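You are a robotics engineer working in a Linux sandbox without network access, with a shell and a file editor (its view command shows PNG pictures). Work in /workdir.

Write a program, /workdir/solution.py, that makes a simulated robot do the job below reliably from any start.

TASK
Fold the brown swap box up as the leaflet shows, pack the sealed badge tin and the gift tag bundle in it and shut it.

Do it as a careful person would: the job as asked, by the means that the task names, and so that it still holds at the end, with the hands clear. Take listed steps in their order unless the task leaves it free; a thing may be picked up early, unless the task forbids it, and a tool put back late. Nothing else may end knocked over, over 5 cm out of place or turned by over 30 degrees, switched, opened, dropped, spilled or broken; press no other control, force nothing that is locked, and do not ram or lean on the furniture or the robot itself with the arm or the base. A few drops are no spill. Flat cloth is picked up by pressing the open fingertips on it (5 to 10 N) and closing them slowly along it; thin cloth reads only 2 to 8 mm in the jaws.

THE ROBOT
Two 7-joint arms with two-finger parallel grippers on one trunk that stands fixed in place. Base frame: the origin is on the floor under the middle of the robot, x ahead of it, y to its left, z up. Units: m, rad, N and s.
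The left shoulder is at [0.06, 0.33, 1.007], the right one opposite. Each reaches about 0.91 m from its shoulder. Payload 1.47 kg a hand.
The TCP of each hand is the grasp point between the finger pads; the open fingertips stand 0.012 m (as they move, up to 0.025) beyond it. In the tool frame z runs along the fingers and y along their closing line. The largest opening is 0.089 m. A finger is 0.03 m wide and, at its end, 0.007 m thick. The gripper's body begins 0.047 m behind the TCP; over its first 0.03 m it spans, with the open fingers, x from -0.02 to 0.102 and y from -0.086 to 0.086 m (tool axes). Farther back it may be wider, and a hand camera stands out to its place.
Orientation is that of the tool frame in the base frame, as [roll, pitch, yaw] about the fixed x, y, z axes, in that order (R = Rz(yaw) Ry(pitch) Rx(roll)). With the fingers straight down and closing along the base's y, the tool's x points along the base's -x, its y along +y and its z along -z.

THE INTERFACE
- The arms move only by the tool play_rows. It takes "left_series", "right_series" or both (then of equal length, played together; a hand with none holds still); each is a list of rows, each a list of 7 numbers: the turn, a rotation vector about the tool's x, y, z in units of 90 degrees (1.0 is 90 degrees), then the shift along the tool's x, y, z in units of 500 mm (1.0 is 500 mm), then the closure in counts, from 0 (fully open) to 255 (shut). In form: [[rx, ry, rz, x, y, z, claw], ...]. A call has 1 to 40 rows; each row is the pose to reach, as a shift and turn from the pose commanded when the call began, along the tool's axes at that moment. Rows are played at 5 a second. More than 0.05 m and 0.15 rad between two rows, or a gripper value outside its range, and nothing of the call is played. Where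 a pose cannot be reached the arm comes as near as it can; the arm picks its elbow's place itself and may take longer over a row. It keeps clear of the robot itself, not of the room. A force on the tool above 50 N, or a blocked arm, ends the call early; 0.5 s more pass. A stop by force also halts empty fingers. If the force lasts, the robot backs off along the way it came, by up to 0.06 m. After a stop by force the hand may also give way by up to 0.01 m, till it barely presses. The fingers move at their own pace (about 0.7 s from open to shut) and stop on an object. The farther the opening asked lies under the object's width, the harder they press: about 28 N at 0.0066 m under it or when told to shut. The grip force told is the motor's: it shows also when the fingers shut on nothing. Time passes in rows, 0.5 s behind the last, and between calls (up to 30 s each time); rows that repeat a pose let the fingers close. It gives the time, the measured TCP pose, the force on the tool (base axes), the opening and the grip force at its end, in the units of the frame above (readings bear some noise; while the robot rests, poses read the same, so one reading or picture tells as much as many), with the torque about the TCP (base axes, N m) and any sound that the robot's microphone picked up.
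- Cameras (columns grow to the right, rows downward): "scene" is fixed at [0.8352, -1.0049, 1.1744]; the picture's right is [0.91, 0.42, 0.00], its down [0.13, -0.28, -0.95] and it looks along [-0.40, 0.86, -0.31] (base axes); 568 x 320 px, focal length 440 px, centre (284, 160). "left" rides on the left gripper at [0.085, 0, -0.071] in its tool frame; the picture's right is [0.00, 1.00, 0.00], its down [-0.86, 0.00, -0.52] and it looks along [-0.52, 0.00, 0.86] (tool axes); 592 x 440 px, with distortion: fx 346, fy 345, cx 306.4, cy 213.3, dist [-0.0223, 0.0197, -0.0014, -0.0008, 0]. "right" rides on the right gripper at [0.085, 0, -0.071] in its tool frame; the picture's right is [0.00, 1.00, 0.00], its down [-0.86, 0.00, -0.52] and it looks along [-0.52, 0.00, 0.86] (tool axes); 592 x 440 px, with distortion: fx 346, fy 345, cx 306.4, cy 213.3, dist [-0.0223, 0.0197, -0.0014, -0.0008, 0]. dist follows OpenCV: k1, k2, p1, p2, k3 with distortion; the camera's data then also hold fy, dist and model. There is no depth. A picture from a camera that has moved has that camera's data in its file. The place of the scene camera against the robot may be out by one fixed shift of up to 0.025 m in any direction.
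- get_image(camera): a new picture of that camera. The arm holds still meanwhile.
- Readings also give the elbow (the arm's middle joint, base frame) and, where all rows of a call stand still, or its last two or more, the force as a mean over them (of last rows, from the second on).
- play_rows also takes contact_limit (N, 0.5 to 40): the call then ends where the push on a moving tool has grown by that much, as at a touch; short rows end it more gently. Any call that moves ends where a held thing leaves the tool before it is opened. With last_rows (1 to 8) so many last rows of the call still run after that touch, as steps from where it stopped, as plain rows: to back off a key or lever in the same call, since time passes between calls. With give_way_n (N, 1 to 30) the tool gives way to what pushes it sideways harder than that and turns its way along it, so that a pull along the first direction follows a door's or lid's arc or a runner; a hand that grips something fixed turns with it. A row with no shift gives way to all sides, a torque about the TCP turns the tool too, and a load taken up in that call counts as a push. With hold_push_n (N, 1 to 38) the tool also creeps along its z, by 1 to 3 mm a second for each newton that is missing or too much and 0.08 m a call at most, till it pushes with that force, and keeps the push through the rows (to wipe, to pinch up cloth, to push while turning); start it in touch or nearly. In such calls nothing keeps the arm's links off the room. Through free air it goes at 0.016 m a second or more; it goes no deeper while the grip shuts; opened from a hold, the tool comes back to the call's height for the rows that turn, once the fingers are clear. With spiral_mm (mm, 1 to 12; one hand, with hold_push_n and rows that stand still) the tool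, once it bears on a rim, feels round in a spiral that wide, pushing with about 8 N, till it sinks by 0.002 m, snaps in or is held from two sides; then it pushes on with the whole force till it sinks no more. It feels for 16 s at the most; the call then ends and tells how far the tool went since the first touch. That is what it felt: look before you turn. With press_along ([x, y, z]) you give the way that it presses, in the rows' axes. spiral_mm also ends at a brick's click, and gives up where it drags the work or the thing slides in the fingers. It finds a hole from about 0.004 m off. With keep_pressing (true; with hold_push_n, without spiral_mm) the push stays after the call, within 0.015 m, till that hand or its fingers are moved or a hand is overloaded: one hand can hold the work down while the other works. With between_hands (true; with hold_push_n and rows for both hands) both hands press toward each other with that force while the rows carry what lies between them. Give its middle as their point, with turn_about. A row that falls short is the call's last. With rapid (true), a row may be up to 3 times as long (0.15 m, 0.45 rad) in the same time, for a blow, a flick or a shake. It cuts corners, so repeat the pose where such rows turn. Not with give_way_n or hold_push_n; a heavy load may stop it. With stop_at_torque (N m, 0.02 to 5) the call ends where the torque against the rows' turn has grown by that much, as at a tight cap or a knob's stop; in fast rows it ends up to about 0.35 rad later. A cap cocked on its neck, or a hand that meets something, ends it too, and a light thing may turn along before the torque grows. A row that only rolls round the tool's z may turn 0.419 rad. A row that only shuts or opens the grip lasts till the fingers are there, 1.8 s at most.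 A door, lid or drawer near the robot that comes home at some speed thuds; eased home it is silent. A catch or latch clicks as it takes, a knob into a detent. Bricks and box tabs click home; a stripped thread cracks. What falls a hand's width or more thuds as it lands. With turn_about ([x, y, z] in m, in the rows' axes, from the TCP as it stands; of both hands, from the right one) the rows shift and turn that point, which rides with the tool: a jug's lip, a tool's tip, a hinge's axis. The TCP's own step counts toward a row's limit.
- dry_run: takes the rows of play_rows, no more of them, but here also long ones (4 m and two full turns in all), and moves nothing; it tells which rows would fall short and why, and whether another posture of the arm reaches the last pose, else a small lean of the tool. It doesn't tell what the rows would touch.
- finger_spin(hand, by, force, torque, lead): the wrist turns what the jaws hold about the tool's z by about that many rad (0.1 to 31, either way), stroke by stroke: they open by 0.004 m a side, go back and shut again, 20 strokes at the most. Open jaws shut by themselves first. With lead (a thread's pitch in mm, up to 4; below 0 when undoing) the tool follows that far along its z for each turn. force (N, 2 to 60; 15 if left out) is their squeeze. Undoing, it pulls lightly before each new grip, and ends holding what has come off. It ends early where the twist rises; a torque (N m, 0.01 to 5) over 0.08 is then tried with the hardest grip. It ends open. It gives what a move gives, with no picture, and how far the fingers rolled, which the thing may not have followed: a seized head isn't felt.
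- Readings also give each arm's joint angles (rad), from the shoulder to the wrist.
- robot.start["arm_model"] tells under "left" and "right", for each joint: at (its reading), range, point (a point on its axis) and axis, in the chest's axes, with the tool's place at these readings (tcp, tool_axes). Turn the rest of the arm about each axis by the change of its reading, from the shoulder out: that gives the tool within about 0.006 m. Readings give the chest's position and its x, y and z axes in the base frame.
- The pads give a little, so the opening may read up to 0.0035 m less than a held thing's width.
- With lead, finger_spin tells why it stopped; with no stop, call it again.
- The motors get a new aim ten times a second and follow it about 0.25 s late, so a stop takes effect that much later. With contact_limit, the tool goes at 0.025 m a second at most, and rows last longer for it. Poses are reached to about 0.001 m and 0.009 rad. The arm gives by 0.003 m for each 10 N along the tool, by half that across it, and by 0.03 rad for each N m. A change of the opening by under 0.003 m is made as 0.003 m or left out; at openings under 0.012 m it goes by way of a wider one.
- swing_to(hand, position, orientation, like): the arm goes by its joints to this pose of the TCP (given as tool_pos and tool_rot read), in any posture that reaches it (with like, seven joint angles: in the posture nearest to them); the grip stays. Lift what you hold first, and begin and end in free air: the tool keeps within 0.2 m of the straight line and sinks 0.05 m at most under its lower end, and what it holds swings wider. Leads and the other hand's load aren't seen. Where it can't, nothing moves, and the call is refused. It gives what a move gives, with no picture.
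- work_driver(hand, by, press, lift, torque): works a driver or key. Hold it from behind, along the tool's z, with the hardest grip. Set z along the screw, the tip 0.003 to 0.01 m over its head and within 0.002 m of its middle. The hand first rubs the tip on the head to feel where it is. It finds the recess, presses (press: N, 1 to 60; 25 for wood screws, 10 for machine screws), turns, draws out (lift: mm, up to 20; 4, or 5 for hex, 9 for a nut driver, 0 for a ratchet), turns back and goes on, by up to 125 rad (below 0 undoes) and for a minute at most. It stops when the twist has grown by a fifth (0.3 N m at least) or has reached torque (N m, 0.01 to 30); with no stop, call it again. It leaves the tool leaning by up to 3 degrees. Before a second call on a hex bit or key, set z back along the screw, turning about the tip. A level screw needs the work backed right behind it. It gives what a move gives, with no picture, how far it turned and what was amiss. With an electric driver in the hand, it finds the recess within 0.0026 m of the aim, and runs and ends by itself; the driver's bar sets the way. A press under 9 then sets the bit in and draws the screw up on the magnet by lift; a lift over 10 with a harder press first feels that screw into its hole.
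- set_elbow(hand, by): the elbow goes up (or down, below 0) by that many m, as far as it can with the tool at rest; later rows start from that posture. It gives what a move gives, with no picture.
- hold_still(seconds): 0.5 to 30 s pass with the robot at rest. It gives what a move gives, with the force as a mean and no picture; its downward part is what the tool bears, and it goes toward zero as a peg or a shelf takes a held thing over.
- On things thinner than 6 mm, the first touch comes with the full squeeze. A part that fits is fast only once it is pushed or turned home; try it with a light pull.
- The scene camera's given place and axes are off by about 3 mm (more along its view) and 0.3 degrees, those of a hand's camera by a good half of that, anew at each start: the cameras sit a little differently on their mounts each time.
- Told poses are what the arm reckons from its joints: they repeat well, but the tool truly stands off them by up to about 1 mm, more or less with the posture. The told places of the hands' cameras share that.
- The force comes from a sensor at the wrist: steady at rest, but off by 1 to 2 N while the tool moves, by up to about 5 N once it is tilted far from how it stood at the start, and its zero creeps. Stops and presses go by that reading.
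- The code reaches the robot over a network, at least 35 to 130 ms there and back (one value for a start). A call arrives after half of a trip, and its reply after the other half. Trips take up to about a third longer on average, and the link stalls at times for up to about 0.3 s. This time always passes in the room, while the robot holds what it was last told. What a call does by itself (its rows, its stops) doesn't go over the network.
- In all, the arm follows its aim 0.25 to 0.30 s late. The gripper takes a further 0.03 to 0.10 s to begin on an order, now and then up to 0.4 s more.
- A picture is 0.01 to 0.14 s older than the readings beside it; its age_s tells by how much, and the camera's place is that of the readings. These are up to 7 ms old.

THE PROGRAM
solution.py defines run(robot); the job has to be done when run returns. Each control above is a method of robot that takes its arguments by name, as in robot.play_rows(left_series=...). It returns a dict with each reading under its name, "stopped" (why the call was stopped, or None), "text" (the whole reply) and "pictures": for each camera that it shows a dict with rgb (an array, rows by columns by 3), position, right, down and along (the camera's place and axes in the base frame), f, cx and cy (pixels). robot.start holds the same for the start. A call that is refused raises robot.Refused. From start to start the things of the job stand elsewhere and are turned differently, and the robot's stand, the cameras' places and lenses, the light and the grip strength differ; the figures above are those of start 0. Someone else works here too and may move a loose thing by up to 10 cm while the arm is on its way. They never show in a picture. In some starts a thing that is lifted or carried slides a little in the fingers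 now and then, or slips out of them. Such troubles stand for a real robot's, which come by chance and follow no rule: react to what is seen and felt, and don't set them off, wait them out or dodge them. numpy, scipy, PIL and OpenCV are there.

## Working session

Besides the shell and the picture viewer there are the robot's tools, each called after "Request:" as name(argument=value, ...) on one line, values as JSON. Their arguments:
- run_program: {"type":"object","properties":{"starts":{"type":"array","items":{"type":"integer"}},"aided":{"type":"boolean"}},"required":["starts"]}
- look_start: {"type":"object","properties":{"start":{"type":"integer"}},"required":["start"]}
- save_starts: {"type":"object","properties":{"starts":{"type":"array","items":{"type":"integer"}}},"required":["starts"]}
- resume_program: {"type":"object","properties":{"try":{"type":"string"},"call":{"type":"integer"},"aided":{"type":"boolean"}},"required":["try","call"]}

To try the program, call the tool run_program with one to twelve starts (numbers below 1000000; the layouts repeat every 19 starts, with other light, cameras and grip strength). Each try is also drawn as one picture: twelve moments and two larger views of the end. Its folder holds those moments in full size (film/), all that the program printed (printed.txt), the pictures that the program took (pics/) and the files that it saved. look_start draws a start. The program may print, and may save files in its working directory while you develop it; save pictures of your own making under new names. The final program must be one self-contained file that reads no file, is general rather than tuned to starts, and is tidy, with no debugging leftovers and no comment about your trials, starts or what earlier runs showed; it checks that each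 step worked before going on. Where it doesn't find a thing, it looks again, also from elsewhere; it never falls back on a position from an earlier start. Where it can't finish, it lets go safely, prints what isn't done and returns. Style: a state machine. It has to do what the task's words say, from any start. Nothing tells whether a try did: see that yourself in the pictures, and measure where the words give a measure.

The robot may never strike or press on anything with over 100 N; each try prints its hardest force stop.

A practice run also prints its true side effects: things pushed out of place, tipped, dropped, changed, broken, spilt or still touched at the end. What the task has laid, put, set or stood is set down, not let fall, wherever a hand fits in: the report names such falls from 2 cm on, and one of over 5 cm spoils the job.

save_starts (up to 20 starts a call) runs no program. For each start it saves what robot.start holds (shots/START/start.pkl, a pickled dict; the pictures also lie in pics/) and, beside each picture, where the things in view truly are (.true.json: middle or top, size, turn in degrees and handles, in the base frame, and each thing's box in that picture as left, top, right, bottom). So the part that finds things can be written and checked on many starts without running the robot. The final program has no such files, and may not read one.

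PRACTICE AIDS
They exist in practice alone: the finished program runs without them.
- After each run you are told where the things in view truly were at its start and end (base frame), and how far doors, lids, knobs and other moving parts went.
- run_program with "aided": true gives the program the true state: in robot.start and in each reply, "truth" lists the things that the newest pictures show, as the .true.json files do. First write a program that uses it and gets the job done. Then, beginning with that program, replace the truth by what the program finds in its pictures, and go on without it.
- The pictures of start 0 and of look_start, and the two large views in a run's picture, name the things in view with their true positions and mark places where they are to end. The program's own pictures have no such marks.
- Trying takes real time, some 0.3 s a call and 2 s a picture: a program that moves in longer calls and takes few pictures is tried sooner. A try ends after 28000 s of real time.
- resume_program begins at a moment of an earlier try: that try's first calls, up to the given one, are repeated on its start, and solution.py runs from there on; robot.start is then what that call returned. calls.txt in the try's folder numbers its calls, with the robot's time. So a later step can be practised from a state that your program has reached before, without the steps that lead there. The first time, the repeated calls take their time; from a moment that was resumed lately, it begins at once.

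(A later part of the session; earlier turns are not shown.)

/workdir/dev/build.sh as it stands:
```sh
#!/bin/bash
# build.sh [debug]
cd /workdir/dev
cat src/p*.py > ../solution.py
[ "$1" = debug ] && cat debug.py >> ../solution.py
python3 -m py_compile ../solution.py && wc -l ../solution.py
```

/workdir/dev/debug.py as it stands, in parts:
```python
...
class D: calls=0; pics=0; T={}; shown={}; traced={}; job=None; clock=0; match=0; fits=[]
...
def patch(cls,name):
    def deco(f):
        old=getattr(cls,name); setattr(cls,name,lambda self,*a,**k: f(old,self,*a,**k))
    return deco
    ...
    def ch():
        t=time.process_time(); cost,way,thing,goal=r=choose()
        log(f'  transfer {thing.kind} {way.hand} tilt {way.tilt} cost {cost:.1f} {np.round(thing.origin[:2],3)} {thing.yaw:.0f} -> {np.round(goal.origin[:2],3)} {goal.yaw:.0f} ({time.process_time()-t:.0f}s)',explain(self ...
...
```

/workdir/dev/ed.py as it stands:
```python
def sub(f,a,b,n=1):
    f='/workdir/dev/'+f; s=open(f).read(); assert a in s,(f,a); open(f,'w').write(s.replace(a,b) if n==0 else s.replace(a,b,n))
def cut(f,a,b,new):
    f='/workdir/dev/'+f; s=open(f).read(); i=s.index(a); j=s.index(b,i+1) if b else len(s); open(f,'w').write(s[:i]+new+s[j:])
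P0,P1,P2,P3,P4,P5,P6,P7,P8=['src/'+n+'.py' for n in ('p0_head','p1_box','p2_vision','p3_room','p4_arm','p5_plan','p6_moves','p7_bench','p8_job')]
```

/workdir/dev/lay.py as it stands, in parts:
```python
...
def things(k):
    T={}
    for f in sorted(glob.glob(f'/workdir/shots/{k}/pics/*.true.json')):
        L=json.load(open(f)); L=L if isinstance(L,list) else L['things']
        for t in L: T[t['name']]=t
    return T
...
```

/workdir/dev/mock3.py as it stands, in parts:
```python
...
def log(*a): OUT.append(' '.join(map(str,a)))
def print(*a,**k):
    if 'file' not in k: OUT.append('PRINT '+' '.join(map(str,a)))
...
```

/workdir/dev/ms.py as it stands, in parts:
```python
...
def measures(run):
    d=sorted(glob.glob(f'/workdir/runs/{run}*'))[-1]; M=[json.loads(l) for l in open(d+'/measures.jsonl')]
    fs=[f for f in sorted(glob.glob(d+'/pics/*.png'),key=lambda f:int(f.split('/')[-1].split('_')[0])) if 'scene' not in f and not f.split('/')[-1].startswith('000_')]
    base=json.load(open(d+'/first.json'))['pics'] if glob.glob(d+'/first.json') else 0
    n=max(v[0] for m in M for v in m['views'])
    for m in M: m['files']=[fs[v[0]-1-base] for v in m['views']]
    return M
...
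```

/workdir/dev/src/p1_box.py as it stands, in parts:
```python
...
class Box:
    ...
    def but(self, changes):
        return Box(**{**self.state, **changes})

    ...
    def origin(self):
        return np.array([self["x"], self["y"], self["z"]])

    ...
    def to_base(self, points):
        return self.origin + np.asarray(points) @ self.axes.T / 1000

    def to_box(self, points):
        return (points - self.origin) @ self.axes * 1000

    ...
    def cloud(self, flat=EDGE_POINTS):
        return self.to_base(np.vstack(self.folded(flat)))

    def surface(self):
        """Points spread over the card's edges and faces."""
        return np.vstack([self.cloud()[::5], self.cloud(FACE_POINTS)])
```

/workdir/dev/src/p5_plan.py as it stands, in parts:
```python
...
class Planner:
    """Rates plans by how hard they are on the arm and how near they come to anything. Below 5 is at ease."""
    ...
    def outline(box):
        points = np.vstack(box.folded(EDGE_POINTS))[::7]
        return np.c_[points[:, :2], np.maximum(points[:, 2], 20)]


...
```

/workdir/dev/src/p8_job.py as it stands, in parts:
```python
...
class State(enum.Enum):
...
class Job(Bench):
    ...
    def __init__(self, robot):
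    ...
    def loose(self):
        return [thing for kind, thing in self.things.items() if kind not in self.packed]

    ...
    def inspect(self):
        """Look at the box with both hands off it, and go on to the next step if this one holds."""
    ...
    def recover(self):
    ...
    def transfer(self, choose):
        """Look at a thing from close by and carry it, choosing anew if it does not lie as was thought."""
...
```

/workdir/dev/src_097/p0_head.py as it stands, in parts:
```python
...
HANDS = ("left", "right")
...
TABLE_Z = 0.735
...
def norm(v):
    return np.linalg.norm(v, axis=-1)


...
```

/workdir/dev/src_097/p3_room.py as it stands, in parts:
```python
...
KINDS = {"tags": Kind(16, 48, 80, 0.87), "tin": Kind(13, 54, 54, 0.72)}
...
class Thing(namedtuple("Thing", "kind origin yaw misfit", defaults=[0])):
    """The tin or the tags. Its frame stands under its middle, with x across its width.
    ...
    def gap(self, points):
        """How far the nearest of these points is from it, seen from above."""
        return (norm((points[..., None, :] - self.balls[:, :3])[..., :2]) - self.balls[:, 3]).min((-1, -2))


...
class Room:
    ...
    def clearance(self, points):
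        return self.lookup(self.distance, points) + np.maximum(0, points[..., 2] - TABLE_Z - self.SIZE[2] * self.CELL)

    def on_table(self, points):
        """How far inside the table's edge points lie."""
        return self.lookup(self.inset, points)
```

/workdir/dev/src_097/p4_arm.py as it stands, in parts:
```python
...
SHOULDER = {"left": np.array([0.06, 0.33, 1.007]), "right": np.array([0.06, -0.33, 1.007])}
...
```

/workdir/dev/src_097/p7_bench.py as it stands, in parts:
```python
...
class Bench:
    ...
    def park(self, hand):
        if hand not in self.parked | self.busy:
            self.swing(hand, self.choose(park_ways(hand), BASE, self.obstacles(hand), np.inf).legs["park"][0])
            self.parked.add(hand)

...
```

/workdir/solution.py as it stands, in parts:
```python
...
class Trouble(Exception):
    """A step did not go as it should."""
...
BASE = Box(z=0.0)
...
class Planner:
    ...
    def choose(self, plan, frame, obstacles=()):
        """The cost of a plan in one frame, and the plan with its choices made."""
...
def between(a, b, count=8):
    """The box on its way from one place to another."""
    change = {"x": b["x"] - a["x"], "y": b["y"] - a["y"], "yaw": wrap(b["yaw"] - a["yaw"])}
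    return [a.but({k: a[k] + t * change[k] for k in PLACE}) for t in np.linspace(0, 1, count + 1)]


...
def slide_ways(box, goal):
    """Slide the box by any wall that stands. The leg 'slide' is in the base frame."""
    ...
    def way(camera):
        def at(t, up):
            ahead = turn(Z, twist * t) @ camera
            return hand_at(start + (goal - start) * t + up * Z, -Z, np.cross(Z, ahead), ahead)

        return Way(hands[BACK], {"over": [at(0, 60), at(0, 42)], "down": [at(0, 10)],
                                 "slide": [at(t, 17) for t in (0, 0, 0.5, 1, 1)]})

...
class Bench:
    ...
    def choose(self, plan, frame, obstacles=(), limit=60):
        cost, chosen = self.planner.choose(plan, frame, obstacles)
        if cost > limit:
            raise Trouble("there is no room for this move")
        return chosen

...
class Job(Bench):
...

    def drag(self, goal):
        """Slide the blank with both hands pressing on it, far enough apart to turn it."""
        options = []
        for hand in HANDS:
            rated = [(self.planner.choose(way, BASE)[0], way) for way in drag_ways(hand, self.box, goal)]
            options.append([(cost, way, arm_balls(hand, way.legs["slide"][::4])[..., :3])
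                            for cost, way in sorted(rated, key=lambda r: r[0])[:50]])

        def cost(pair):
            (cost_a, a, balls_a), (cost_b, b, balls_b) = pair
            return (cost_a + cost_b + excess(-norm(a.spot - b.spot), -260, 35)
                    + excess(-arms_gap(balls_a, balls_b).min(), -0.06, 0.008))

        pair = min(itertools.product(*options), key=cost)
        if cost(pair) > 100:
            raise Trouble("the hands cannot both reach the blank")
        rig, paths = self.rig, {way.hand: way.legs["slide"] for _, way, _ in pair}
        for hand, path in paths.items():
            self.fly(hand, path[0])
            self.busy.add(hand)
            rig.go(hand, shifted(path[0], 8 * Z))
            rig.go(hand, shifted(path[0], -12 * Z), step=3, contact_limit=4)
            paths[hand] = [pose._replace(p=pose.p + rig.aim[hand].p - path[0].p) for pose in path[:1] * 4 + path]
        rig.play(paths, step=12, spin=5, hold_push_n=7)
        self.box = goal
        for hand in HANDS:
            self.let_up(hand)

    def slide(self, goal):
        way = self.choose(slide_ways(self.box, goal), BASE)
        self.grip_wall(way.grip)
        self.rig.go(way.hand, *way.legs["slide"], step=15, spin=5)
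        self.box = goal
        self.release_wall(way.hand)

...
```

```bash
cd /workdir/dev; cat > /tmp/e.py <<'EOF'
exec(open('/workdir/dev/ed.py').read())
sub(P8,'''    def drag(self, goal):
        """Slide the blank with both hands pressing on it, far enough apart to turn it."""
''','''    def partway(self, goal, rate):
        """The farthest stop toward a goal to which the box can be moved in one go, and how."""
        for stop in between(self.box, goal, 4)[:0:-1]:
            cost, how = rate(stop)
            if cost < 40:
                break
        if cost > 80:
            self.shunned.append(goal)
            raise Trouble("the hands cannot move the box to a better place")
        return stop, how

    def drag_paths(self, goal):
        """The cost and the paths of the best pair of hands' places on the blank, far enough apart to turn it."""
''')
sub(P8,'''        if cost(pair) > 100:
            raise Trouble("the hands cannot both reach the blank")
        rig, paths = self.rig, {way.hand: way.legs["slide"] for _, way, _ in pair}
''','''        return cost(pair), {way.hand: way.legs["slide"] for _, way, _ in pair}

    def drag(self, goal):
        """Slide the blank with both hands pressing on it."""
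        rig, (goal, paths) = self.rig, self.partway(goal, self.drag_paths)
''')
sub(P8,'''        way = self.choose(slide_ways(self.box, goal), BASE)
''','''        goal, way = self.partway(goal, lambda stop: self.planner.choose(slide_ways(self.box, stop), BASE))
''')
EOF
python3 /tmp/e.py; ./build.sh; awk 'length>120' ../solution.py; python3 - <<'EOF'
import json,glob,re
for d in sorted(glob.glob('/workdir/runs/09[05]_start*')):
    M=[json.loads(l) for l in open(d+'/measures.jsonl')]
    for l in open(d+'/log.txt'):
        if ' drag (' in l:
            c=int(l[1:l.index(']')]); m=next((m for m in M if m['call']>c),None)
            if m: print(d[-11:],l.split('drag')[1].strip(),'got (%.3f,%.3f,%.0f)'%tuple(m['got'][k] for k in('x','y','yaw')))
EOF
export OPENBLAS_NUM_THREADS=1 LIM=35; (python3 mock3.py 109 > /tmp/m3a.txt 2>&1 & python3 mock3.py 83 > /tmp/m3b.txt 2>&1; wait); cat /tmp/m3a.txt /tmp/m3b.txt | cut -c1-150;  grep "transfer\|drag\|slide (\|== \|PRINT" /tmp/m3_109.txt | cut -c1-120 | head -12
```

```text
2364 ../solution.py
090_start23 (0.500,-0.248,116) -> (0.480,-0.215,173) got (0.488,-0.220,164)
090_start25 (0.552,-0.163,212) -> (0.540,-0.170,180) got (0.537,-0.171,187)
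090_start28 (0.411,-0.348,241) -> (0.435,-0.290,236) got (0.432,-0.303,238)
090_start35 (0.438,-0.282,191) -> (0.465,-0.305,187) got (0.463,-0.304,188)
090_start36 (0.581,0.000,328) -> (0.540,0.055,7) got (0.551,0.052,-1)
090_start49 (0.553,-0.004,326) -> (0.555,-0.035,-14) got (0.552,-0.030,-20)
090_start50 (0.511,0.020,331) -> (0.525,0.055,7) got (0.519,0.050,-3)
090_start50 (0.519,0.050,-3) -> (0.525,0.055,7) got (0.525,0.054,4)
090_start51 (0.639,0.015,175) -> (0.570,0.040,208) got (0.594,0.042,199)
090_start51 (0.594,0.042,199) -> (0.570,0.040,208) got (0.580,0.042,205)
090_start52 (0.635,-0.001,178) -> (0.540,-0.065,180) got (0.556,-0.057,180)
090_start52 (0.556,-0.057,180) -> (0.540,-0.065,180) got (0.545,-0.064,180)
090_start53 (0.533,-0.059,325) -> (0.555,-0.065,-7) got (0.548,-0.066,-16)
090_start53 (0.548,-0.066,-16) -> (0.555,-0.065,-7) got (0.555,-0.065,-10)
095_start25 (0.552,-0.163,212) -> (0.540,-0.170,180) got (0.540,-0.171,187)
095_start28 (0.411,-0.348,241) -> (0.435,-0.290,236) got (0.432,-0.302,238)
095_start35 (0.438,-0.283,191) -> (0.465,-0.350,201) got (0.463,-0.341,199)
095_start36 (0.582,0.001,328) -> (0.585,-0.005,-7) got (0.584,-0.005,-14)
095_start40 (0.600,0.012,330) -> (0.615,-0.005,-14) got (0.609,-0.001,-20)
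095_start42 (0.500,-0.249,116) -> (0.480,-0.215,173) got (0.488,-0.218,167)
#109 start28 box(0.40,-0.40,-79) tin[ 0.62 -0.21] tags[ 0.52 -0.05] DONE moves 3 transfers 4 cpu 100
#83 start35 box(0.38,-0.40,-91) tin[ 0.64 -0.52] tags[ 0.58 -0.27] DONE moves 8 transfers 9 cpu 183
  transfer tin right tilt 0 cost 25.7 [ 0.623 -0.211] 33 -> [ 0.735 -0.5  ] 30 (0s)  | 
  drag (0.400,-0.402,-79) -> (0.360,-0.470,42)
  transfer tags right tilt 0 cost 5.6 [ 0.522 -0.049] -52 -> [ 0.66 -0.4 ] 240 (0s)  | 
  drag (0.380,-0.436,-19) -> (0.450,-0.245,-14)
== fold the left side up  t=134
== fold the right side up  t=193
== fold the front ears in  t=254
== fold the back ears in  t=306
== raise the front wall  t=354
== roll the inner wall in  t=416
== press the tabs home  t=493
  slide (0.450,-0.245,-14) -> (0.480,-0.155,-14)
```

```bash
cd /workdir/dev; cat b.sh; cat > x98.py <<'EOF'
def scramble(self):
    st=self.rig.robot.start; g=np.random.default_rng(int(np.asarray(st['pictures']['scene']['rgb'],np.int64).sum()))
    room,b=self.planner.room,self.box; outline=Planner.outline(b); start=min(room.clearance(b.to_base(outline)).min(),0.012); target=None; tries=0
    for i in range(20000):
        t=b.but({'x':b['x']+g.uniform(-.07,.07),'y':b['y']+g.uniform(-.12,.12),'yaw':b['yaw']+g.choice([-1,1])*g.uniform(max(10,45-i/300),80)})
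        if room.clearance(t.to_base(outline)).min()<0.012 or room.on_table(t.cloud()).min()<-0.03: continue
        if room.clearance(np.vstack([k.to_base(outline) for k in between(b,t)])).min()<start-0.001: continue
        tries+=1
        if self.drag_paths(t)[0]<25: target=t; break
        if tries>15: break
    if target:
        swept=np.vstack([k.surface() for k in between(b,target)])
        for t in self.loose():
            if t.gap(swept)<0.01: self.transfer(partial(self.way_aside,t.kind,swept)); self.inspect()
        for _ in range(2): self.drag(target); self.inspect()
    reach=lambda p: min(norm((p-s)[:2]) for s in SHOULDER.values())
    for kind in KINDS:
        lid=g.random()<0.35
        for i in range(3000):
            p=self.box.to_base([g.uniform(-40,40),g.uniform(160,260),0]) if lid and i<60 else np.array([g.uniform(0.35,0.85),g.uniform(-0.6,0.35),TABLE_Z])
            if room.clearance(p[None]+0.03*Z)[0]<0.065 or room.on_table(p[None])[0]<0.05 or reach(p)>0.78 or norm(self.box.to_box(p)[:2])<165: continue
            if any(norm(p-u.origin)<0.12 for u in self.things.values()): continue
            yaw=g.uniform(0,180); ch=partial(self.best_transfer,kind,[Thing(kind,p,yaw),Thing(kind,p,yaw+180)],0,(0,-15,15,30,45,58))
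            if ch().cost<15: self.transfer(ch); self.inspect(); break
            tries+=1
            if tries>60: break
@patch(Job,'survey')
def _(old,self):
    r=old(self)
    if getattr(D,'scrambled',0): return r
    D.scrambled=1
    try: scramble(self)
    except Trouble as e: log('scramble trouble',e); self.recover()
    for h in HANDS: self.park(h)
    b=self.box; log(f"######## scrambled ({b['x']:.3f},{b['y']:.3f},{b['yaw']:.0f})",*[f'{k} {t.origin[:2].round(2)} box{b.to_box(t.origin)[:2].round()}' for k,t in self.things.items()])
    rig=self.rig; self.__init__(rig.robot); self.rig.reply,self.rig.aim=rig.reply,rig.aim
    for f in os.listdir('.'):
        if f.endswith('.pkl'): os.remove(f)
    return State.SURVEY
EOF
./b.sh "" x98.py; rm -rf src_098; cp -r src src_098
```

```text
#!/bin/bash
# b.sh ["python config line"] [experiment file]
cd /workdir/dev
cat src/p*.py > ../solution.py
python3 - "$1" "$2" <<'P'
import sys
s=open('debug.py').read().replace('#CONFIG',sys.argv[1])
if sys.argv[2]: s=s.replace('#EXPERIMENT',open(sys.argv[2]).read())
open('../solution.py','a').write(s)
P
python3 -m py_compile ../solution.py && wc -l ../solution.py
2583 ../solution.py
```

Request:
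run_program(starts=[80,85,92,95,97,101,108,112], aided=true)

```text
start 80: the program ran to its end; ended at 1614 s after 750 calls; force stops 0; side effects: none; picture: runs/098_start80/film.png
truly, at the start (base frame, m): brown swap box middle [0.5, -0.249, 0.737], turned 116.0 degrees; sealed badge tin middle [0.474, -0.531, 0.743], turned 149.0 degrees; brown swap box inside top [0.499, -0.25, 0.738], turned 116.0 degrees; gift tag bundle middle [0.523, -0.057, 0.743], turned 17.0 degrees; felt pen middle [0.544, -0.616, 0.86], turned -90.0 degrees; felt pen middle [0.535, -0.668, 0.86], turned -90.0 degrees; felt pen middle [0.596, -0.626, 0.86], turned -90.0 degrees; felt pen middle [0.587, -0.677, 0.86], turned -90.0 degrees; black caddy cup middle [0.565, -0.647, 0.827], turned -90.0 degrees; brown swap box left lid wing middle [0.365, -0.414, 0.737], turned to 0.0 degrees (shut 90.0, open 0.0); brown swap box left back ear middle [0.456, -0.38, 0.737], turned to 0.0 degrees (shut 90.0, open 0.0); felt pen middle [0.651, -0.645, 0.86], turned -90.0 degrees; brown swap box right front ear middle [0.547, -0.117, 0.737], turned to -0.0 degrees (shut 90.0, open 0.0); brown swap box right side middle [0.457, -0.161, 0.737], turned to -0.0 degrees (shut 90.0, open 0.0); felt pen middle [0.641, -0.697, 0.86], turned -90.0 degrees; brown swap box lid middle [0.328, -0.334, 0.737], turned to 0.0 degrees (shut 90.0, open 0.0)
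truly, at the end (base frame, m): brown swap box inside top [0.577, -0.095, 0.738], turned 168.0 degrees; felt pen middle [0.544, -0.616, 0.86], turned -91.0 degrees; felt pen middle [0.535, -0.668, 0.86], turned -90.0 degrees; felt pen middle [0.596, -0.626, 0.86], turned -90.0 degrees; black caddy cup middle [0.565, -0.647, 0.827], turned -90.0 degrees; felt pen middle [0.587, -0.677, 0.86], turned -91.0 degrees; felt pen middle [0.651, -0.645, 0.86], turned -91.0 degrees; black caddy cup middle [0.537, -0.753, 0.827], turned -90.0 degrees; tape measure case middle [0.28, -0.121, 0.771], turned -75.0 degrees; felt pen middle [0.641, -0.697, 0.86], turned -90.0 degrees
truly, parts that move: brown swap box left lid wing turns from 90 (shut) to 0 (open) degrees: 0 at the start, 0 to 172 on the way, 93 at the end; brown swap box left back ear turns from 90 (shut) to 0 (open) degrees: 0 at the start, -8.5 to 90.1 on the way, 89.4 at the end; brown swap box right front ear turns from 90 (shut) to 0 (open) degrees: -0 at the start, -14.8 to 90.9 on the way, 89.5 at the end; brown swap box right side turns from 90 (shut) to 0 (open) degrees: -0 at the start, -0 to 142.3 on the way, 89.4 at the end; brown swap box lid turns from 90 (shut) to 0 (open) degrees: 0 at the start, -0.9 to 93.8 on the way, 93.8 at the end; brown swap box lid flap turns from 90 (shut) to 0 (open) degrees: 0.1 at the start, -1.2 to 95.9 on the way, 86 at the end; brown swap box back wall turns from 90 (shut) to 0 (open) degrees: 0 at the start, -1.6 to 90.6 on the way, 88.4 at the end; brown swap box right lid wing turns from 90 (shut) to 0 (open) degrees: 0 at the start, 0 to 163.2 on the way, 90.4 at the end
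The box is folded, packed and shut.

start 85: the program ran to its end; ended at 1665 s after 762 calls; force stops 0; side effects: none; picture: runs/098_start85/film.png
truly, at the start (base frame, m): brown swap box middle [0.412, -0.348, 0.736], turned -119.0 degrees; sealed badge tin middle [0.675, -0.509, 0.746], turned 61.0 degrees; brown swap box inside top [0.413, -0.349, 0.738], turned -119.0 degrees; gift tag bundle middle [0.469, -0.156, 0.743], turned -70.0 degrees; brown swap box right side middle [0.364, -0.434, 0.736], turned to 0.0 degrees (shut 90.0, open 0.0); brown swap box right front ear middle [0.276, -0.386, 0.737], turned to 0.0 degrees (shut 90.0, open 0.0); brown swap box right back ear middle [0.45, -0.481, 0.736], turned to 0.0 degrees (shut 90.0, open 0.0); felt pen middle [0.544, -0.616, 0.86], turned -90.0 degrees; brown swap box front wall middle [0.325, -0.301, 0.736], turned to -0.0 degrees (shut 90.0, open 0.0); brown swap box wall top middle [0.304, -0.289, 0.736], turned to -0.0 degrees (shut 90.0, open 0.0); felt pen middle [0.535, -0.668, 0.86], turned -90.0 degrees; brown swap box back wall middle [0.498, -0.395, 0.736], turned to -0.0 degrees (shut 90.0, open 0.0); brown swap box inner wall middle [0.282, -0.277, 0.736], turned to -0.0 degrees (shut 90.0, open 0.0); tape measure case middle [0.28, -0.121, 0.771], turned -75.0 degrees; brown swap box right lid wing middle [0.539, -0.519, 0.737], turned to -0.0 degrees (shut 90.0, open 0.0); felt pen middle [0.596, -0.626, 0.86], turned -90.0 degrees
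truly, at the end (base frame, m): brown swap box inside top [0.468, -0.155, 0.738], turned -14.0 degrees; felt pen middle [0.544, -0.616, 0.86], turned -90.0 degrees; felt pen middle [0.535, -0.668, 0.86], turned -90.0 degrees; felt pen middle [0.596, -0.626, 0.86], turned -90.0 degrees; black caddy cup middle [0.565, -0.647, 0.827], turned -90.0 degrees; felt pen middle [0.587, -0.677, 0.86], turned -90.0 degrees; black caddy cup middle [0.537, -0.753, 0.827], turned -90.0 degrees; felt pen middle [0.651, -0.645, 0.86], turned -90.0 degrees; felt pen middle [0.641, -0.697, 0.86], turned -90.0 degrees; turning tool caddy basket middle [0.604, -0.714, 0.804], turned to -0.0 degrees (shut 0.0, open 360.0)
truly, parts that move: brown swap box right side turns from 90 (shut) to 0 (open) degrees: 0 at the start, 0 to 140 on the way, 89.4 at the end; brown swap box right front ear turns from 90 (shut) to 0 (open) degrees: 0 at the start, -9.9 to 90.9 on the way, 89.5 at the end; brown swap box right back ear turns from 90 (shut) to 0 (open) degrees: 0 at the start, -9.8 to 99.3 on the way, 89.3 at the end; brown swap box front wall turns from 90 (shut) to 0 (open) degrees: -0 at the start, -0.1 to 90.7 on the way, 89.3 at the end; brown swap box wall top turns from 90 (shut) to 0 (open) degrees: -0 at the start, -0.1 to 89.1 on the way, 89.1 at the end; brown swap box back wall turns from 90 (shut) to 0 (open) degrees: -0 at the start, -1.5 to 90.6 on the way, 87.3 at the end; brown swap box inner wall turns from 90 (shut) to 0 (open) degrees: -0 at the start, -0 to 106.5 on the way, 90 at the end; brown swap box right lid wing turns from 90 (shut) to 0 (open) degrees: -0 at the start, -0 to 168.5 on the way, 95.8 at the end
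The box is folded, packed and shut.

start 92: the program ran to its end; ended at 1745 s after 801 calls; force stops 0; side effects: none; picture: runs/098_start92/film.png
truly, at the start (base frame, m): brown swap box middle [0.438, -0.284, 0.737], turned -169.0 degrees; sealed badge tin middle [0.686, -0.62, 0.743], turned 162.0 degrees; brown swap box inside top [0.438, -0.285, 0.738], turned -169.0 degrees; gift tag bundle middle [0.619, -0.182, 0.743], turned -92.0 degrees; brown swap box right lid wing middle [0.388, -0.491, 0.737], turned to 0.0 degrees (shut 90.0, open 0.0); brown swap box right back ear middle [0.36, -0.398, 0.737], turned to 0.0 degrees (shut 90.0, open 0.0); brown swap box lid middle [0.474, -0.471, 0.737], turned to 0.0 degrees (shut 90.0, open 0.0); brown swap box lid flap middle [0.49, -0.558, 0.737], turned to 0.1 degrees (shut 90.0, open 0.0); brown swap box back wall middle [0.456, -0.38, 0.737], turned to 0.0 degrees (shut 90.0, open 0.0); felt pen middle [0.544, -0.716, 0.86], turned -91.0 degrees; brown swap box left lid wing middle [0.561, -0.458, 0.737], turned to 0.0 degrees (shut 90.0, open 0.0); brown swap box right side middle [0.341, -0.302, 0.737], turned to -0.0 degrees (shut 90.0, open 0.0); brown swap box inner wall middle [0.41, -0.138, 0.737], turned to 0.0 degrees (shut 90.0, open 0.0); brown swap box wall top middle [0.415, -0.163, 0.737], turned to -0.0 degrees (shut 90.0, open 0.0); felt pen middle [0.534, -0.768, 0.86], turned -90.0 degrees; felt pen middle [0.596, -0.726, 0.86], turned -90.0 degrees
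truly, at the end (base frame, m): brown swap box inside top [0.534, -0.222, 0.738], turned 155.0 degrees; felt pen middle [0.544, -0.716, 0.86], turned -91.0 degrees; felt pen middle [0.534, -0.768, 0.86], turned -90.0 degrees; felt pen middle [0.596, -0.726, 0.86], turned -90.0 degrees; black caddy cup middle [0.565, -0.747, 0.827], turned -90.0 degrees; felt pen middle [0.586, -0.778, 0.86], turned -91.0 degrees; tape measure case middle [0.28, -0.221, 0.771], turned -75.0 degrees
truly, parts that move: brown swap box right lid wing turns from 90 (shut) to 0 (open) degrees: 0 at the start, 0 to 163.7 on the way, 88.7 at the end; brown swap box right back ear turns from 90 (shut) to 0 (open) degrees: 0 at the start, -21.8 to 92 on the way, 89.4 at the end; brown swap box lid turns from 90 (shut) to 0 (open) degrees: 0 at the start, -0.6 to 94.1 on the way, 94.1 at the end; brown swap box lid flap turns from 90 (shut) to 0 (open) degrees: 0.1 at the start, -1.2 to 101.1 on the way, 85.8 at the end; brown swap box back wall turns from 90 (shut) to 0 (open) degrees: 0 at the start, -1.5 to 90.6 on the way, 88.6 at the end; brown swap box left lid wing turns from 90 (shut) to 0 (open) degrees: 0 at the start, -0.2 to 171.2 on the way, 94.2 at the end; brown swap box right side turns from 90 (shut) to 0 (open) degrees: -0 at the start, -0 to 144.5 on the way, 89.5 at the end; brown swap box inner wall turns from 90 (shut) to 0 (open) degrees: 0 at the start, 0 to 132.5 on the way, 95 at the end
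The box is folded, packed and shut.

start 95: the program ran to its end; ended at 1608 s after 769 calls; force stops 0; side effects: none; picture: runs/098_start95/film.png
truly, at the start (base frame, m): brown swap box middle [0.55, -0.074, 0.736], turned -10.0 degrees; sealed badge tin middle [0.772, -0.238, 0.743], turned 100.0 degrees; brown swap box inside top [0.55, -0.073, 0.738], turned -10.0 degrees; gift tag bundle middle [0.59, 0.212, 0.746], turned 131.0 degrees; brown swap box left lid wing middle [0.496, 0.132, 0.737], turned to 0.0 degrees (shut 90.0, open 0.0); brown swap box left back ear middle [0.47, 0.039, 0.736], turned to 0.0 degrees (shut 90.0, open 0.0); brown swap box lid middle [0.582, 0.114, 0.737], turned to 0.0 degrees (shut 90.0, open 0.0); brown swap box lid flap middle [0.598, 0.201, 0.736], turned to -0.0 degrees (shut 90.0, open 0.0); brown swap box back wall middle [0.566, 0.022, 0.736], turned to 0.0 degrees (shut 90.0, open 0.0); brown swap box left side middle [0.453, -0.058, 0.736], turned to 0.0 degrees (shut 90.0, open 0.0); brown swap box right lid wing middle [0.67, 0.102, 0.737], turned to 0.0 degrees (shut 90.0, open 0.0); tape measure case middle [0.354, -0.099, 0.771], turned -30.0 degrees; brown swap box right back ear middle [0.663, 0.005, 0.736], turned to 0.0 degrees (shut 90.0, open 0.0); brown swap box left front ear middle [0.436, -0.156, 0.736], turned to 0.0 degrees (shut 90.0, open 0.0)
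truly, at the end (base frame, m): brown swap box inside top [0.546, -0.139, 0.738], turned 7.0 degrees
truly, parts that move: brown swap box left lid wing turns from 90 (shut) to 0 (open) degrees: 0 at the start, -0.2 to 162 on the way, 88.3 at the end; brown swap box left back ear turns from 90 (shut) to 0 (open) degrees: 0 at the start, -14.3 to 93.5 on the way, 89.4 at the end; brown swap box lid turns from 90 (shut) to 0 (open) degrees: 0 at the start, -1.9 to 93.5 on the way, 93.5 at the end; brown swap box lid flap turns from 90 (shut) to 0 (open) degrees: -0 at the start, -1.2 to 99.7 on the way, 86.3 at the end; brown swap box back wall turns from 90 (shut) to 0 (open) degrees: 0 at the start, -1.4 to 90.6 on the way, 88.1 at the end; brown swap box left side turns from 90 (shut) to 0 (open) degrees: 0 at the start, 0 to 142 on the way, 89.3 at the end; brown swap box right lid wing turns from 90 (shut) to 0 (open) degrees: 0 at the start, 0 to 172 on the way, 94.5 at the end; brown swap box right back ear turns from 90 (shut) to 0 (open) degrees: 0 at the start, -8.6 to 92.9 on the way, 89.4 at the end
The box is folded, packed and shut.

start 97: the program ran to its end; ended at 1578 s after 724 calls; force stops 0; side effects: none; picture: runs/098_start97/film.png
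truly, at the start (base frame, m): brown swap box middle [0.6, 0.011, 0.736], turned -30.0 degrees; sealed badge tin middle [0.878, -0.064, 0.743], turned 90.0 degrees; brown swap box inside top [0.601, 0.012, 0.738], turned -30.0 degrees; gift tag bundle middle [0.476, 0.162, 0.743], turned -24.0 degrees; brown swap box inner wall middle [0.526, -0.117, 0.736], turned to 0.0 degrees (shut 90.0, open 0.0); tape measure case middle [0.389, 0.007, 0.771], turned -30.0 degrees; brown swap box wall top middle [0.538, -0.096, 0.736], turned to 0.0 degrees (shut 90.0, open 0.0); brown swap box left front ear middle [0.465, -0.027, 0.736], turned to -0.0 degrees (shut 90.0, open 0.0); brown swap box front wall middle [0.551, -0.074, 0.736], turned to -0.0 degrees (shut 90.0, open 0.0); brown swap box left back ear middle [0.564, 0.144, 0.736], turned to 0.0 degrees (shut 90.0, open 0.0); brown swap box left side middle [0.515, 0.06, 0.736], turned to 0.0 degrees (shut 90.0, open 0.0); brown swap box right front ear middle [0.635, -0.125, 0.736], turned to -0.0 degrees (shut 90.0, open 0.0); brown swap box left lid wing middle [0.62, 0.223, 0.736], turned to 0.0 degrees (shut 90.0, open 0.0); brown swap box back wall middle [0.649, 0.096, 0.736], turned to -0.0 degrees (shut 90.0, open 0.0); brown swap box right side middle [0.685, -0.038, 0.736], turned to 0.0 degrees (shut 90.0, open 0.0); brown swap box lid middle [0.695, 0.177, 0.736], turned to 0.0 degrees (shut 90.0, open 0.0)
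truly, at the end (base frame, m): brown swap box inside top [0.592, 0.149, 0.738], turned 20.0 degrees
truly, parts that move: brown swap box inner wall turns from 90 (shut) to 0 (open) degrees: 0 at the start, 0 to 132.8 on the way, 94.8 at the end; brown swap box wall top turns from 90 (shut) to 0 (open) degrees: 0 at the start, -1 to 86 on the way, 84.2 at the end; brown swap box left front ear turns from 90 (shut) to 0 (open) degrees: -0 at the start, -14.2 to 90.9 on the way, 89.5 at the end; brown swap box front wall turns from 90 (shut) to 0 (open) degrees: -0 at the start, -0.1 to 90.7 on the way, 89.3 at the end; brown swap box left back ear turns from 90 (shut) to 0 (open) degrees: 0 at the start, -14.1 to 101.3 on the way, 89.4 at the end; brown swap box left side turns from 90 (shut) to 0 (open) degrees: 0 at the start, 0 to 142 on the way, 89.4 at the end; brown swap box right front ear turns from 90 (shut) to 0 (open) degrees: -0 at the start, -8.2 to 90.9 on the way, 89.5 at the end; brown swap box left lid wing turns from 90 (shut) to 0 (open) degrees: 0 at the start, 0 to 164.8 on the way, 90.8 at the end
Trying to pack the tin: stopped in row 9 (right hand): the held thing left the tool; the commanded pose is now
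The box is folded, packed and shut.

start 101: the program ran to its end; ended at 1641 s after 788 calls; force stops 0; side effects: none; picture: runs/098_start101/film.png
truly, at the start (base frame, m): brown swap box middle [0.553, -0.165, 0.737], turned -148.0 degrees; sealed badge tin middle [0.821, -0.133, 0.743], turned -95.0 degrees; brown swap box inside top [0.554, -0.166, 0.738], turned -148.0 degrees; gift tag bundle middle [0.563, 0.135, 0.743], turned 98.0 degrees; brown swap box inner wall middle [0.475, -0.039, 0.737], turned to 0.0 degrees (shut 90.0, open 0.0); brown swap box wall top middle [0.488, -0.06, 0.737], turned to -0.0 degrees (shut 90.0, open 0.0); brown swap box left front ear middle [0.584, -0.028, 0.737], turned to -0.0 degrees (shut 90.0, open 0.0); brown swap box front wall middle [0.501, -0.081, 0.737], turned to -0.2 degrees (shut 90.0, open 0.0); brown swap box right back ear middle [0.521, -0.299, 0.737], turned to 0.0 degrees (shut 90.0, open 0.0); tape measure case middle [0.354, -0.099, 0.771], turned -30.0 degrees; brown swap box right side middle [0.47, -0.216, 0.737], turned to -0.0 degrees (shut 90.0, open 0.0); brown swap box right lid wing middle [0.581, -0.376, 0.737], turned to 0.0 degrees (shut 90.0, open 0.0); brown swap box right front ear middle [0.417, -0.131, 0.737], turned to -0.0 degrees (shut 90.0, open 0.0); brown swap box back wall middle [0.605, -0.248, 0.737], turned to 0.0 degrees (shut 90.0, open 0.0); brown swap box lid middle [0.654, -0.327, 0.737], turned to 0.0 degrees (shut 90.0, open 0.0); brown swap box left side middle [0.637, -0.113, 0.737], turned to -0.0 degrees (shut 90.0, open 0.0)
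truly, at the end (base frame, m): brown swap box inside top [0.58, -0.1, 0.738], turned 168.0 degrees
truly, parts that move: brown swap box inner wall turns from 90 (shut) to 0 (open) degrees: 0 at the start, 0 to 134.9 on the way, 95.4 at the end; brown swap box wall top turns from 90 (shut) to 0 (open) degrees: -0 at the start, -0.3 to 85.5 on the way, 83.7 at the end; brown swap box left front ear turns from 90 (shut) to 0 (open) degrees: -0 at the start, -5.4 to 91 on the way, 89.5 at the end; brown swap box front wall turns from 90 (shut) to 0 (open) degrees: -0.2 at the start, -0.2 to 90.7 on the way, 89.4 at the end; brown swap box right back ear turns from 90 (shut) to 0 (open) degrees: 0 at the start, -20.3 to 92.4 on the way, 89.4 at the end; brown swap box right side turns from 90 (shut) to 0 (open) degrees: -0 at the start, -0 to 143.9 on the way, 89.5 at the end; brown swap box right lid wing turns from 90 (shut) to 0 (open) degrees: 0 at the start, 0 to 172 on the way, 93.7 at the end; brown swap box right front ear turns from 90 (shut) to 0 (open) degrees: -0 at the start, -20.3 to 91 on the way, 89.5 at the end
The try to roll the inner wall in did not hold.
The box is folded, packed and shut.

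start 108: the program ran to its end; ended at 1685 s after 830 calls; force stops 0; side effects: none; picture: runs/098_start108/film.png
truly, at the start (base frame, m): brown swap box middle [0.641, 0.016, 0.737], turned 176.0 degrees; sealed badge tin middle [0.694, 0.259, 0.743], turned 95.0 degrees; brown swap box inside top [0.64, 0.014, 0.738], turned 176.0 degrees; gift tag bundle middle [0.509, 0.197, 0.743], turned 151.0 degrees; tape measure case middle [0.389, 0.007, 0.771], turned -30.0 degrees; brown swap box right back ear middle [0.536, -0.074, 0.737], turned to 0.0 degrees (shut 90.0, open 0.0); brown swap box right side middle [0.543, 0.023, 0.737], turned to -0.0 degrees (shut 90.0, open 0.0); brown swap box right lid wing middle [0.538, -0.171, 0.737], turned to 0.0 degrees (shut 90.0, open 0.0); brown swap box back wall middle [0.633, -0.082, 0.737], turned to 0.0 degrees (shut 90.0, open 0.0); brown swap box right front ear middle [0.551, 0.123, 0.737], turned to -0.0 degrees (shut 90.0, open 0.0); brown swap box lid middle [0.626, -0.175, 0.737], turned to 0.0 degrees (shut 90.0, open 0.0); brown swap box inner wall middle [0.652, 0.163, 0.737], turned to 0.0 degrees (shut 90.0, open 0.0); brown swap box wall top middle [0.65, 0.138, 0.737], turned to -0.0 degrees (shut 90.0, open 0.0); brown swap box lid flap middle [0.619, -0.263, 0.737], turned to 0.1 degrees (shut 90.0, open 0.0); brown swap box front wall middle [0.648, 0.114, 0.737], turned to -0.2 degrees (shut 90.0, open 0.0)
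truly, at the end (base frame, m): brown swap box middle [0.586, -0.029, 0.736], turned 178.0 degrees; brown swap box inside top [0.586, -0.031, 0.738], turned 178.0 degrees
truly, parts that move: brown swap box right back ear turns from 90 (shut) to 0 (open) degrees: 0 at the start, -14.2 to 125.6 on the way, 89.3 at the end; brown swap box right side turns from 90 (shut) to 0 (open) degrees: -0 at the start, -0.1 to 142 on the way, 89.2 at the end; brown swap box right lid wing turns from 90 (shut) to 0 (open) degrees: 0 at the start, -0.4 to 165.3 on the way, 90.8 at the end; brown swap box back wall turns from 90 (shut) to 0 (open) degrees: 0 at the start, -1.4 to 90.6 on the way, 87.2 at the end; brown swap box right front ear turns from 90 (shut) to 0 (open) degrees: -0 at the start, -14.2 to 92.7 on the way, 89.5 at the end; brown swap box lid turns from 90 (shut) to 0 (open) degrees: 0 at the start, -0.5 to 93.9 on the way, 93.9 at the end; brown swap box inner wall turns from 90 (shut) to 0 (open) degrees: 0 at the start, 0 to 121.8 on the way, 92.9 at the end; brown swap box wall top turns from 90 (shut) to 0 (open) degrees: -0 at the start, -0.3 to 86.9 on the way, 86.1 at the end
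Trying to roll the inner wall in: the box has shifted under the hand that holds it
The box is folded, packed and shut.

start 112: the program ran to its end; ended at 1591 s after 762 calls; force stops 0; side effects: none; picture: runs/098_start112/film.png
truly, at the start (base frame, m): brown swap box middle [0.581, 0.003, 0.736], turned -32.0 degrees; sealed badge tin middle [0.861, 0.02, 0.743], turned -51.0 degrees; brown swap box inside top [0.582, 0.004, 0.738], turned -32.0 degrees; gift tag bundle middle [0.425, 0.154, 0.743], turned -167.0 degrees; tape measure case middle [0.319, 0.077, 0.771], turned -30.0 degrees; brown swap box inner wall middle [0.502, -0.122, 0.736], turned to 0.0 degrees (shut 90.0, open 0.0); brown swap box wall top middle [0.515, -0.101, 0.736], turned to 0.0 degrees (shut 90.0, open 0.0); brown swap box front wall middle [0.528, -0.08, 0.736], turned to -0.0 degrees (shut 90.0, open 0.0); brown swap box left back ear middle [0.551, 0.138, 0.736], turned to 0.0 degrees (shut 90.0, open 0.0); brown swap box left front ear middle [0.444, -0.029, 0.736], turned to -0.0 degrees (shut 90.0, open 0.0); brown swap box left side middle [0.498, 0.056, 0.736], turned to 0.0 degrees (shut 90.0, open 0.0); brown swap box right front ear middle [0.61, -0.134, 0.736], turned to -0.0 degrees (shut 90.0, open 0.0); brown swap box left lid wing middle [0.61, 0.214, 0.736], turned to 0.0 degrees (shut 90.0, open 0.0); brown swap box back wall middle [0.634, 0.086, 0.736], turned to -0.0 degrees (shut 90.0, open 0.0); brown swap box lid middle [0.683, 0.165, 0.736], turned to 0.0 degrees (shut 90.0, open 0.0); brown swap box right side middle [0.664, -0.05, 0.736], turned to 0.0 degrees (shut 90.0, open 0.0)
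truly, at the end (base frame, m): brown swap box inside top [0.517, 0.119, 0.738], turned 21.0 degrees
truly, parts that move: brown swap box inner wall turns from 90 (shut) to 0 (open) degrees: 0 at the start, 0 to 136.5 on the way, 94.2 at the end; brown swap box wall top turns from 90 (shut) to 0 (open) degrees: 0 at the start, -0.5 to 86.5 on the way, 84.9 at the end; brown swap box front wall turns from 90 (shut) to 0 (open) degrees: -0 at the start, -0.1 to 90.8 on the way, 89.3 at the end; brown swap box left back ear turns from 90 (shut) to 0 (open) degrees: 0 at the start, -19 to 93.8 on the way, 89.4 at the end; brown swap box left front ear turns from 90 (shut) to 0 (open) degrees: -0 at the start, -19 to 90.9 on the way, 89.5 at the end; brown swap box left side turns from 90 (shut) to 0 (open) degrees: 0 at the start, 0 to 143.3 on the way, 89.3 at the end; brown swap box right front ear turns from 90 (shut) to 0 (open) degrees: -0 at the start, -7.3 to 90.9 on the way, 89.5 at the end; brown swap box left lid wing turns from 90 (shut) to 0 (open) degrees: 0 at the start, -0.3 to 159.2 on the way, 87.5 at the end
The box is folded, packed and shut.
```

```bash
cd /workdir/dev && cat build.sh && ./build.sh && cmp <(cat src/p*.py) ../solution.py && echo SAME; wc ../solution.py; diff -rq src src_098; grep -h "####\|final" ../runs/098_*/log.txt | head -80
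```

```text
#!/bin/bash
# build.sh [debug]
cd /workdir/dev
cat src/p*.py > ../solution.py
[ "$1" = debug ] && cat debug.py >> ../solution.py
python3 -m py_compile ../solution.py && wc -l ../solution.py
2364 ../solution.py
SAME
  2364  13256 108498 ../solution.py
[127] ######## scrambled (0.583,-0.059,166) tags [ 0.55 -0.3 ] box[-25. 238.] tin [ 0.78 -0.33] box[-256.  219.]
[788] final S-=89 S+=90 FE-=90 FE+=90 BE-=89 BE+=89 FW=89 WT=84 IW=95 BW=89 LID=94 W-=92 W+=94 FL=86 t=1641
[150] ######## scrambled (0.666,0.126,232) tags [ 0.67 -0.06] box[144. 117.] tin [ 0.55 -0.18] box[317.  99.]
[829] final S-=89 S+=89 FE-=90 FE+=90 BE-=89 BE+=89 FW=89 WT=86 IW=93 BW=87 LID=94 W-=94 W+=91 FL=86 t=1685
[105] ######## scrambled (0.613,0.118,370) tags [0.68 0.29] box[ 92. 161.] tin [0.54 0.37] box[-33. 261.]
[762] final S-=89 S+=89 FE-=90 FE+=90 BE-=89 BE+=89 FW=89 WT=85 IW=94 BW=88 LID=94 W-=88 W+=94 FL=86 t=1591
[128] ######## scrambled (0.474,-0.158,178) tags [ 0.68 -0.25] box[-210.   85.] tin [ 0.73 -0.52] box[-267.  353.]
[750] final S-=89 S+=89 FE-=90 FE+=90 BE-=89 BE+=89 FW=89 WT=84 IW=95 BW=88 LID=94 W-=93 W+=90 FL=86 t=1614
[152] ######## scrambled (0.419,-0.335,300) tags [ 0.54 -0.45] box[164.  46.] tin [ 0.62 -0.06] box[-139.  313.]
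[762] final S-=89 S+=89 FE-=90 FE+=90 BE-=89 BE+=89 FW=89 WT=89 IW=90 BW=87 LID=94 W-=92 W+=96 FL=85 t=1665
[107] ######## scrambled (0.422,-0.385,154) tags [ 0.59 -0.55] box[-223.   73.] tin [ 0.38 -0.55] box[-36. 167.]
[800] final S-=90 S+=90 FE-=90 FE+=90 BE-=89 BE+=89 FW=89 WT=84 IW=95 BW=89 LID=94 W-=94 W+=89 FL=86 t=1745
[125] ######## scrambled (0.591,-0.115,306) tags [0.49 0.08] box[-217.   36.] tin [0.72 0.02] box[-30. 185.]
[769] final S-=89 S+=89 FE-=90 FE+=90 BE-=89 BE+=89 FW=89 WT=89 IW=90 BW=88 LID=94 W-=88 W+=94 FL=86 t=1608
[102] ######## scrambled (0.618,-0.034,382) tags [0.51 0.16] box[-30. 225.] tin [ 0.35 -0.16] box[-293.  -14.]
[724] final S-=89 S+=89 FE-=90 FE+=90 BE-=89 BE+=89 FW=89 WT=84 IW=95 BW=88 LID=94 W-=91 W+=93 FL=86 t=1578
```

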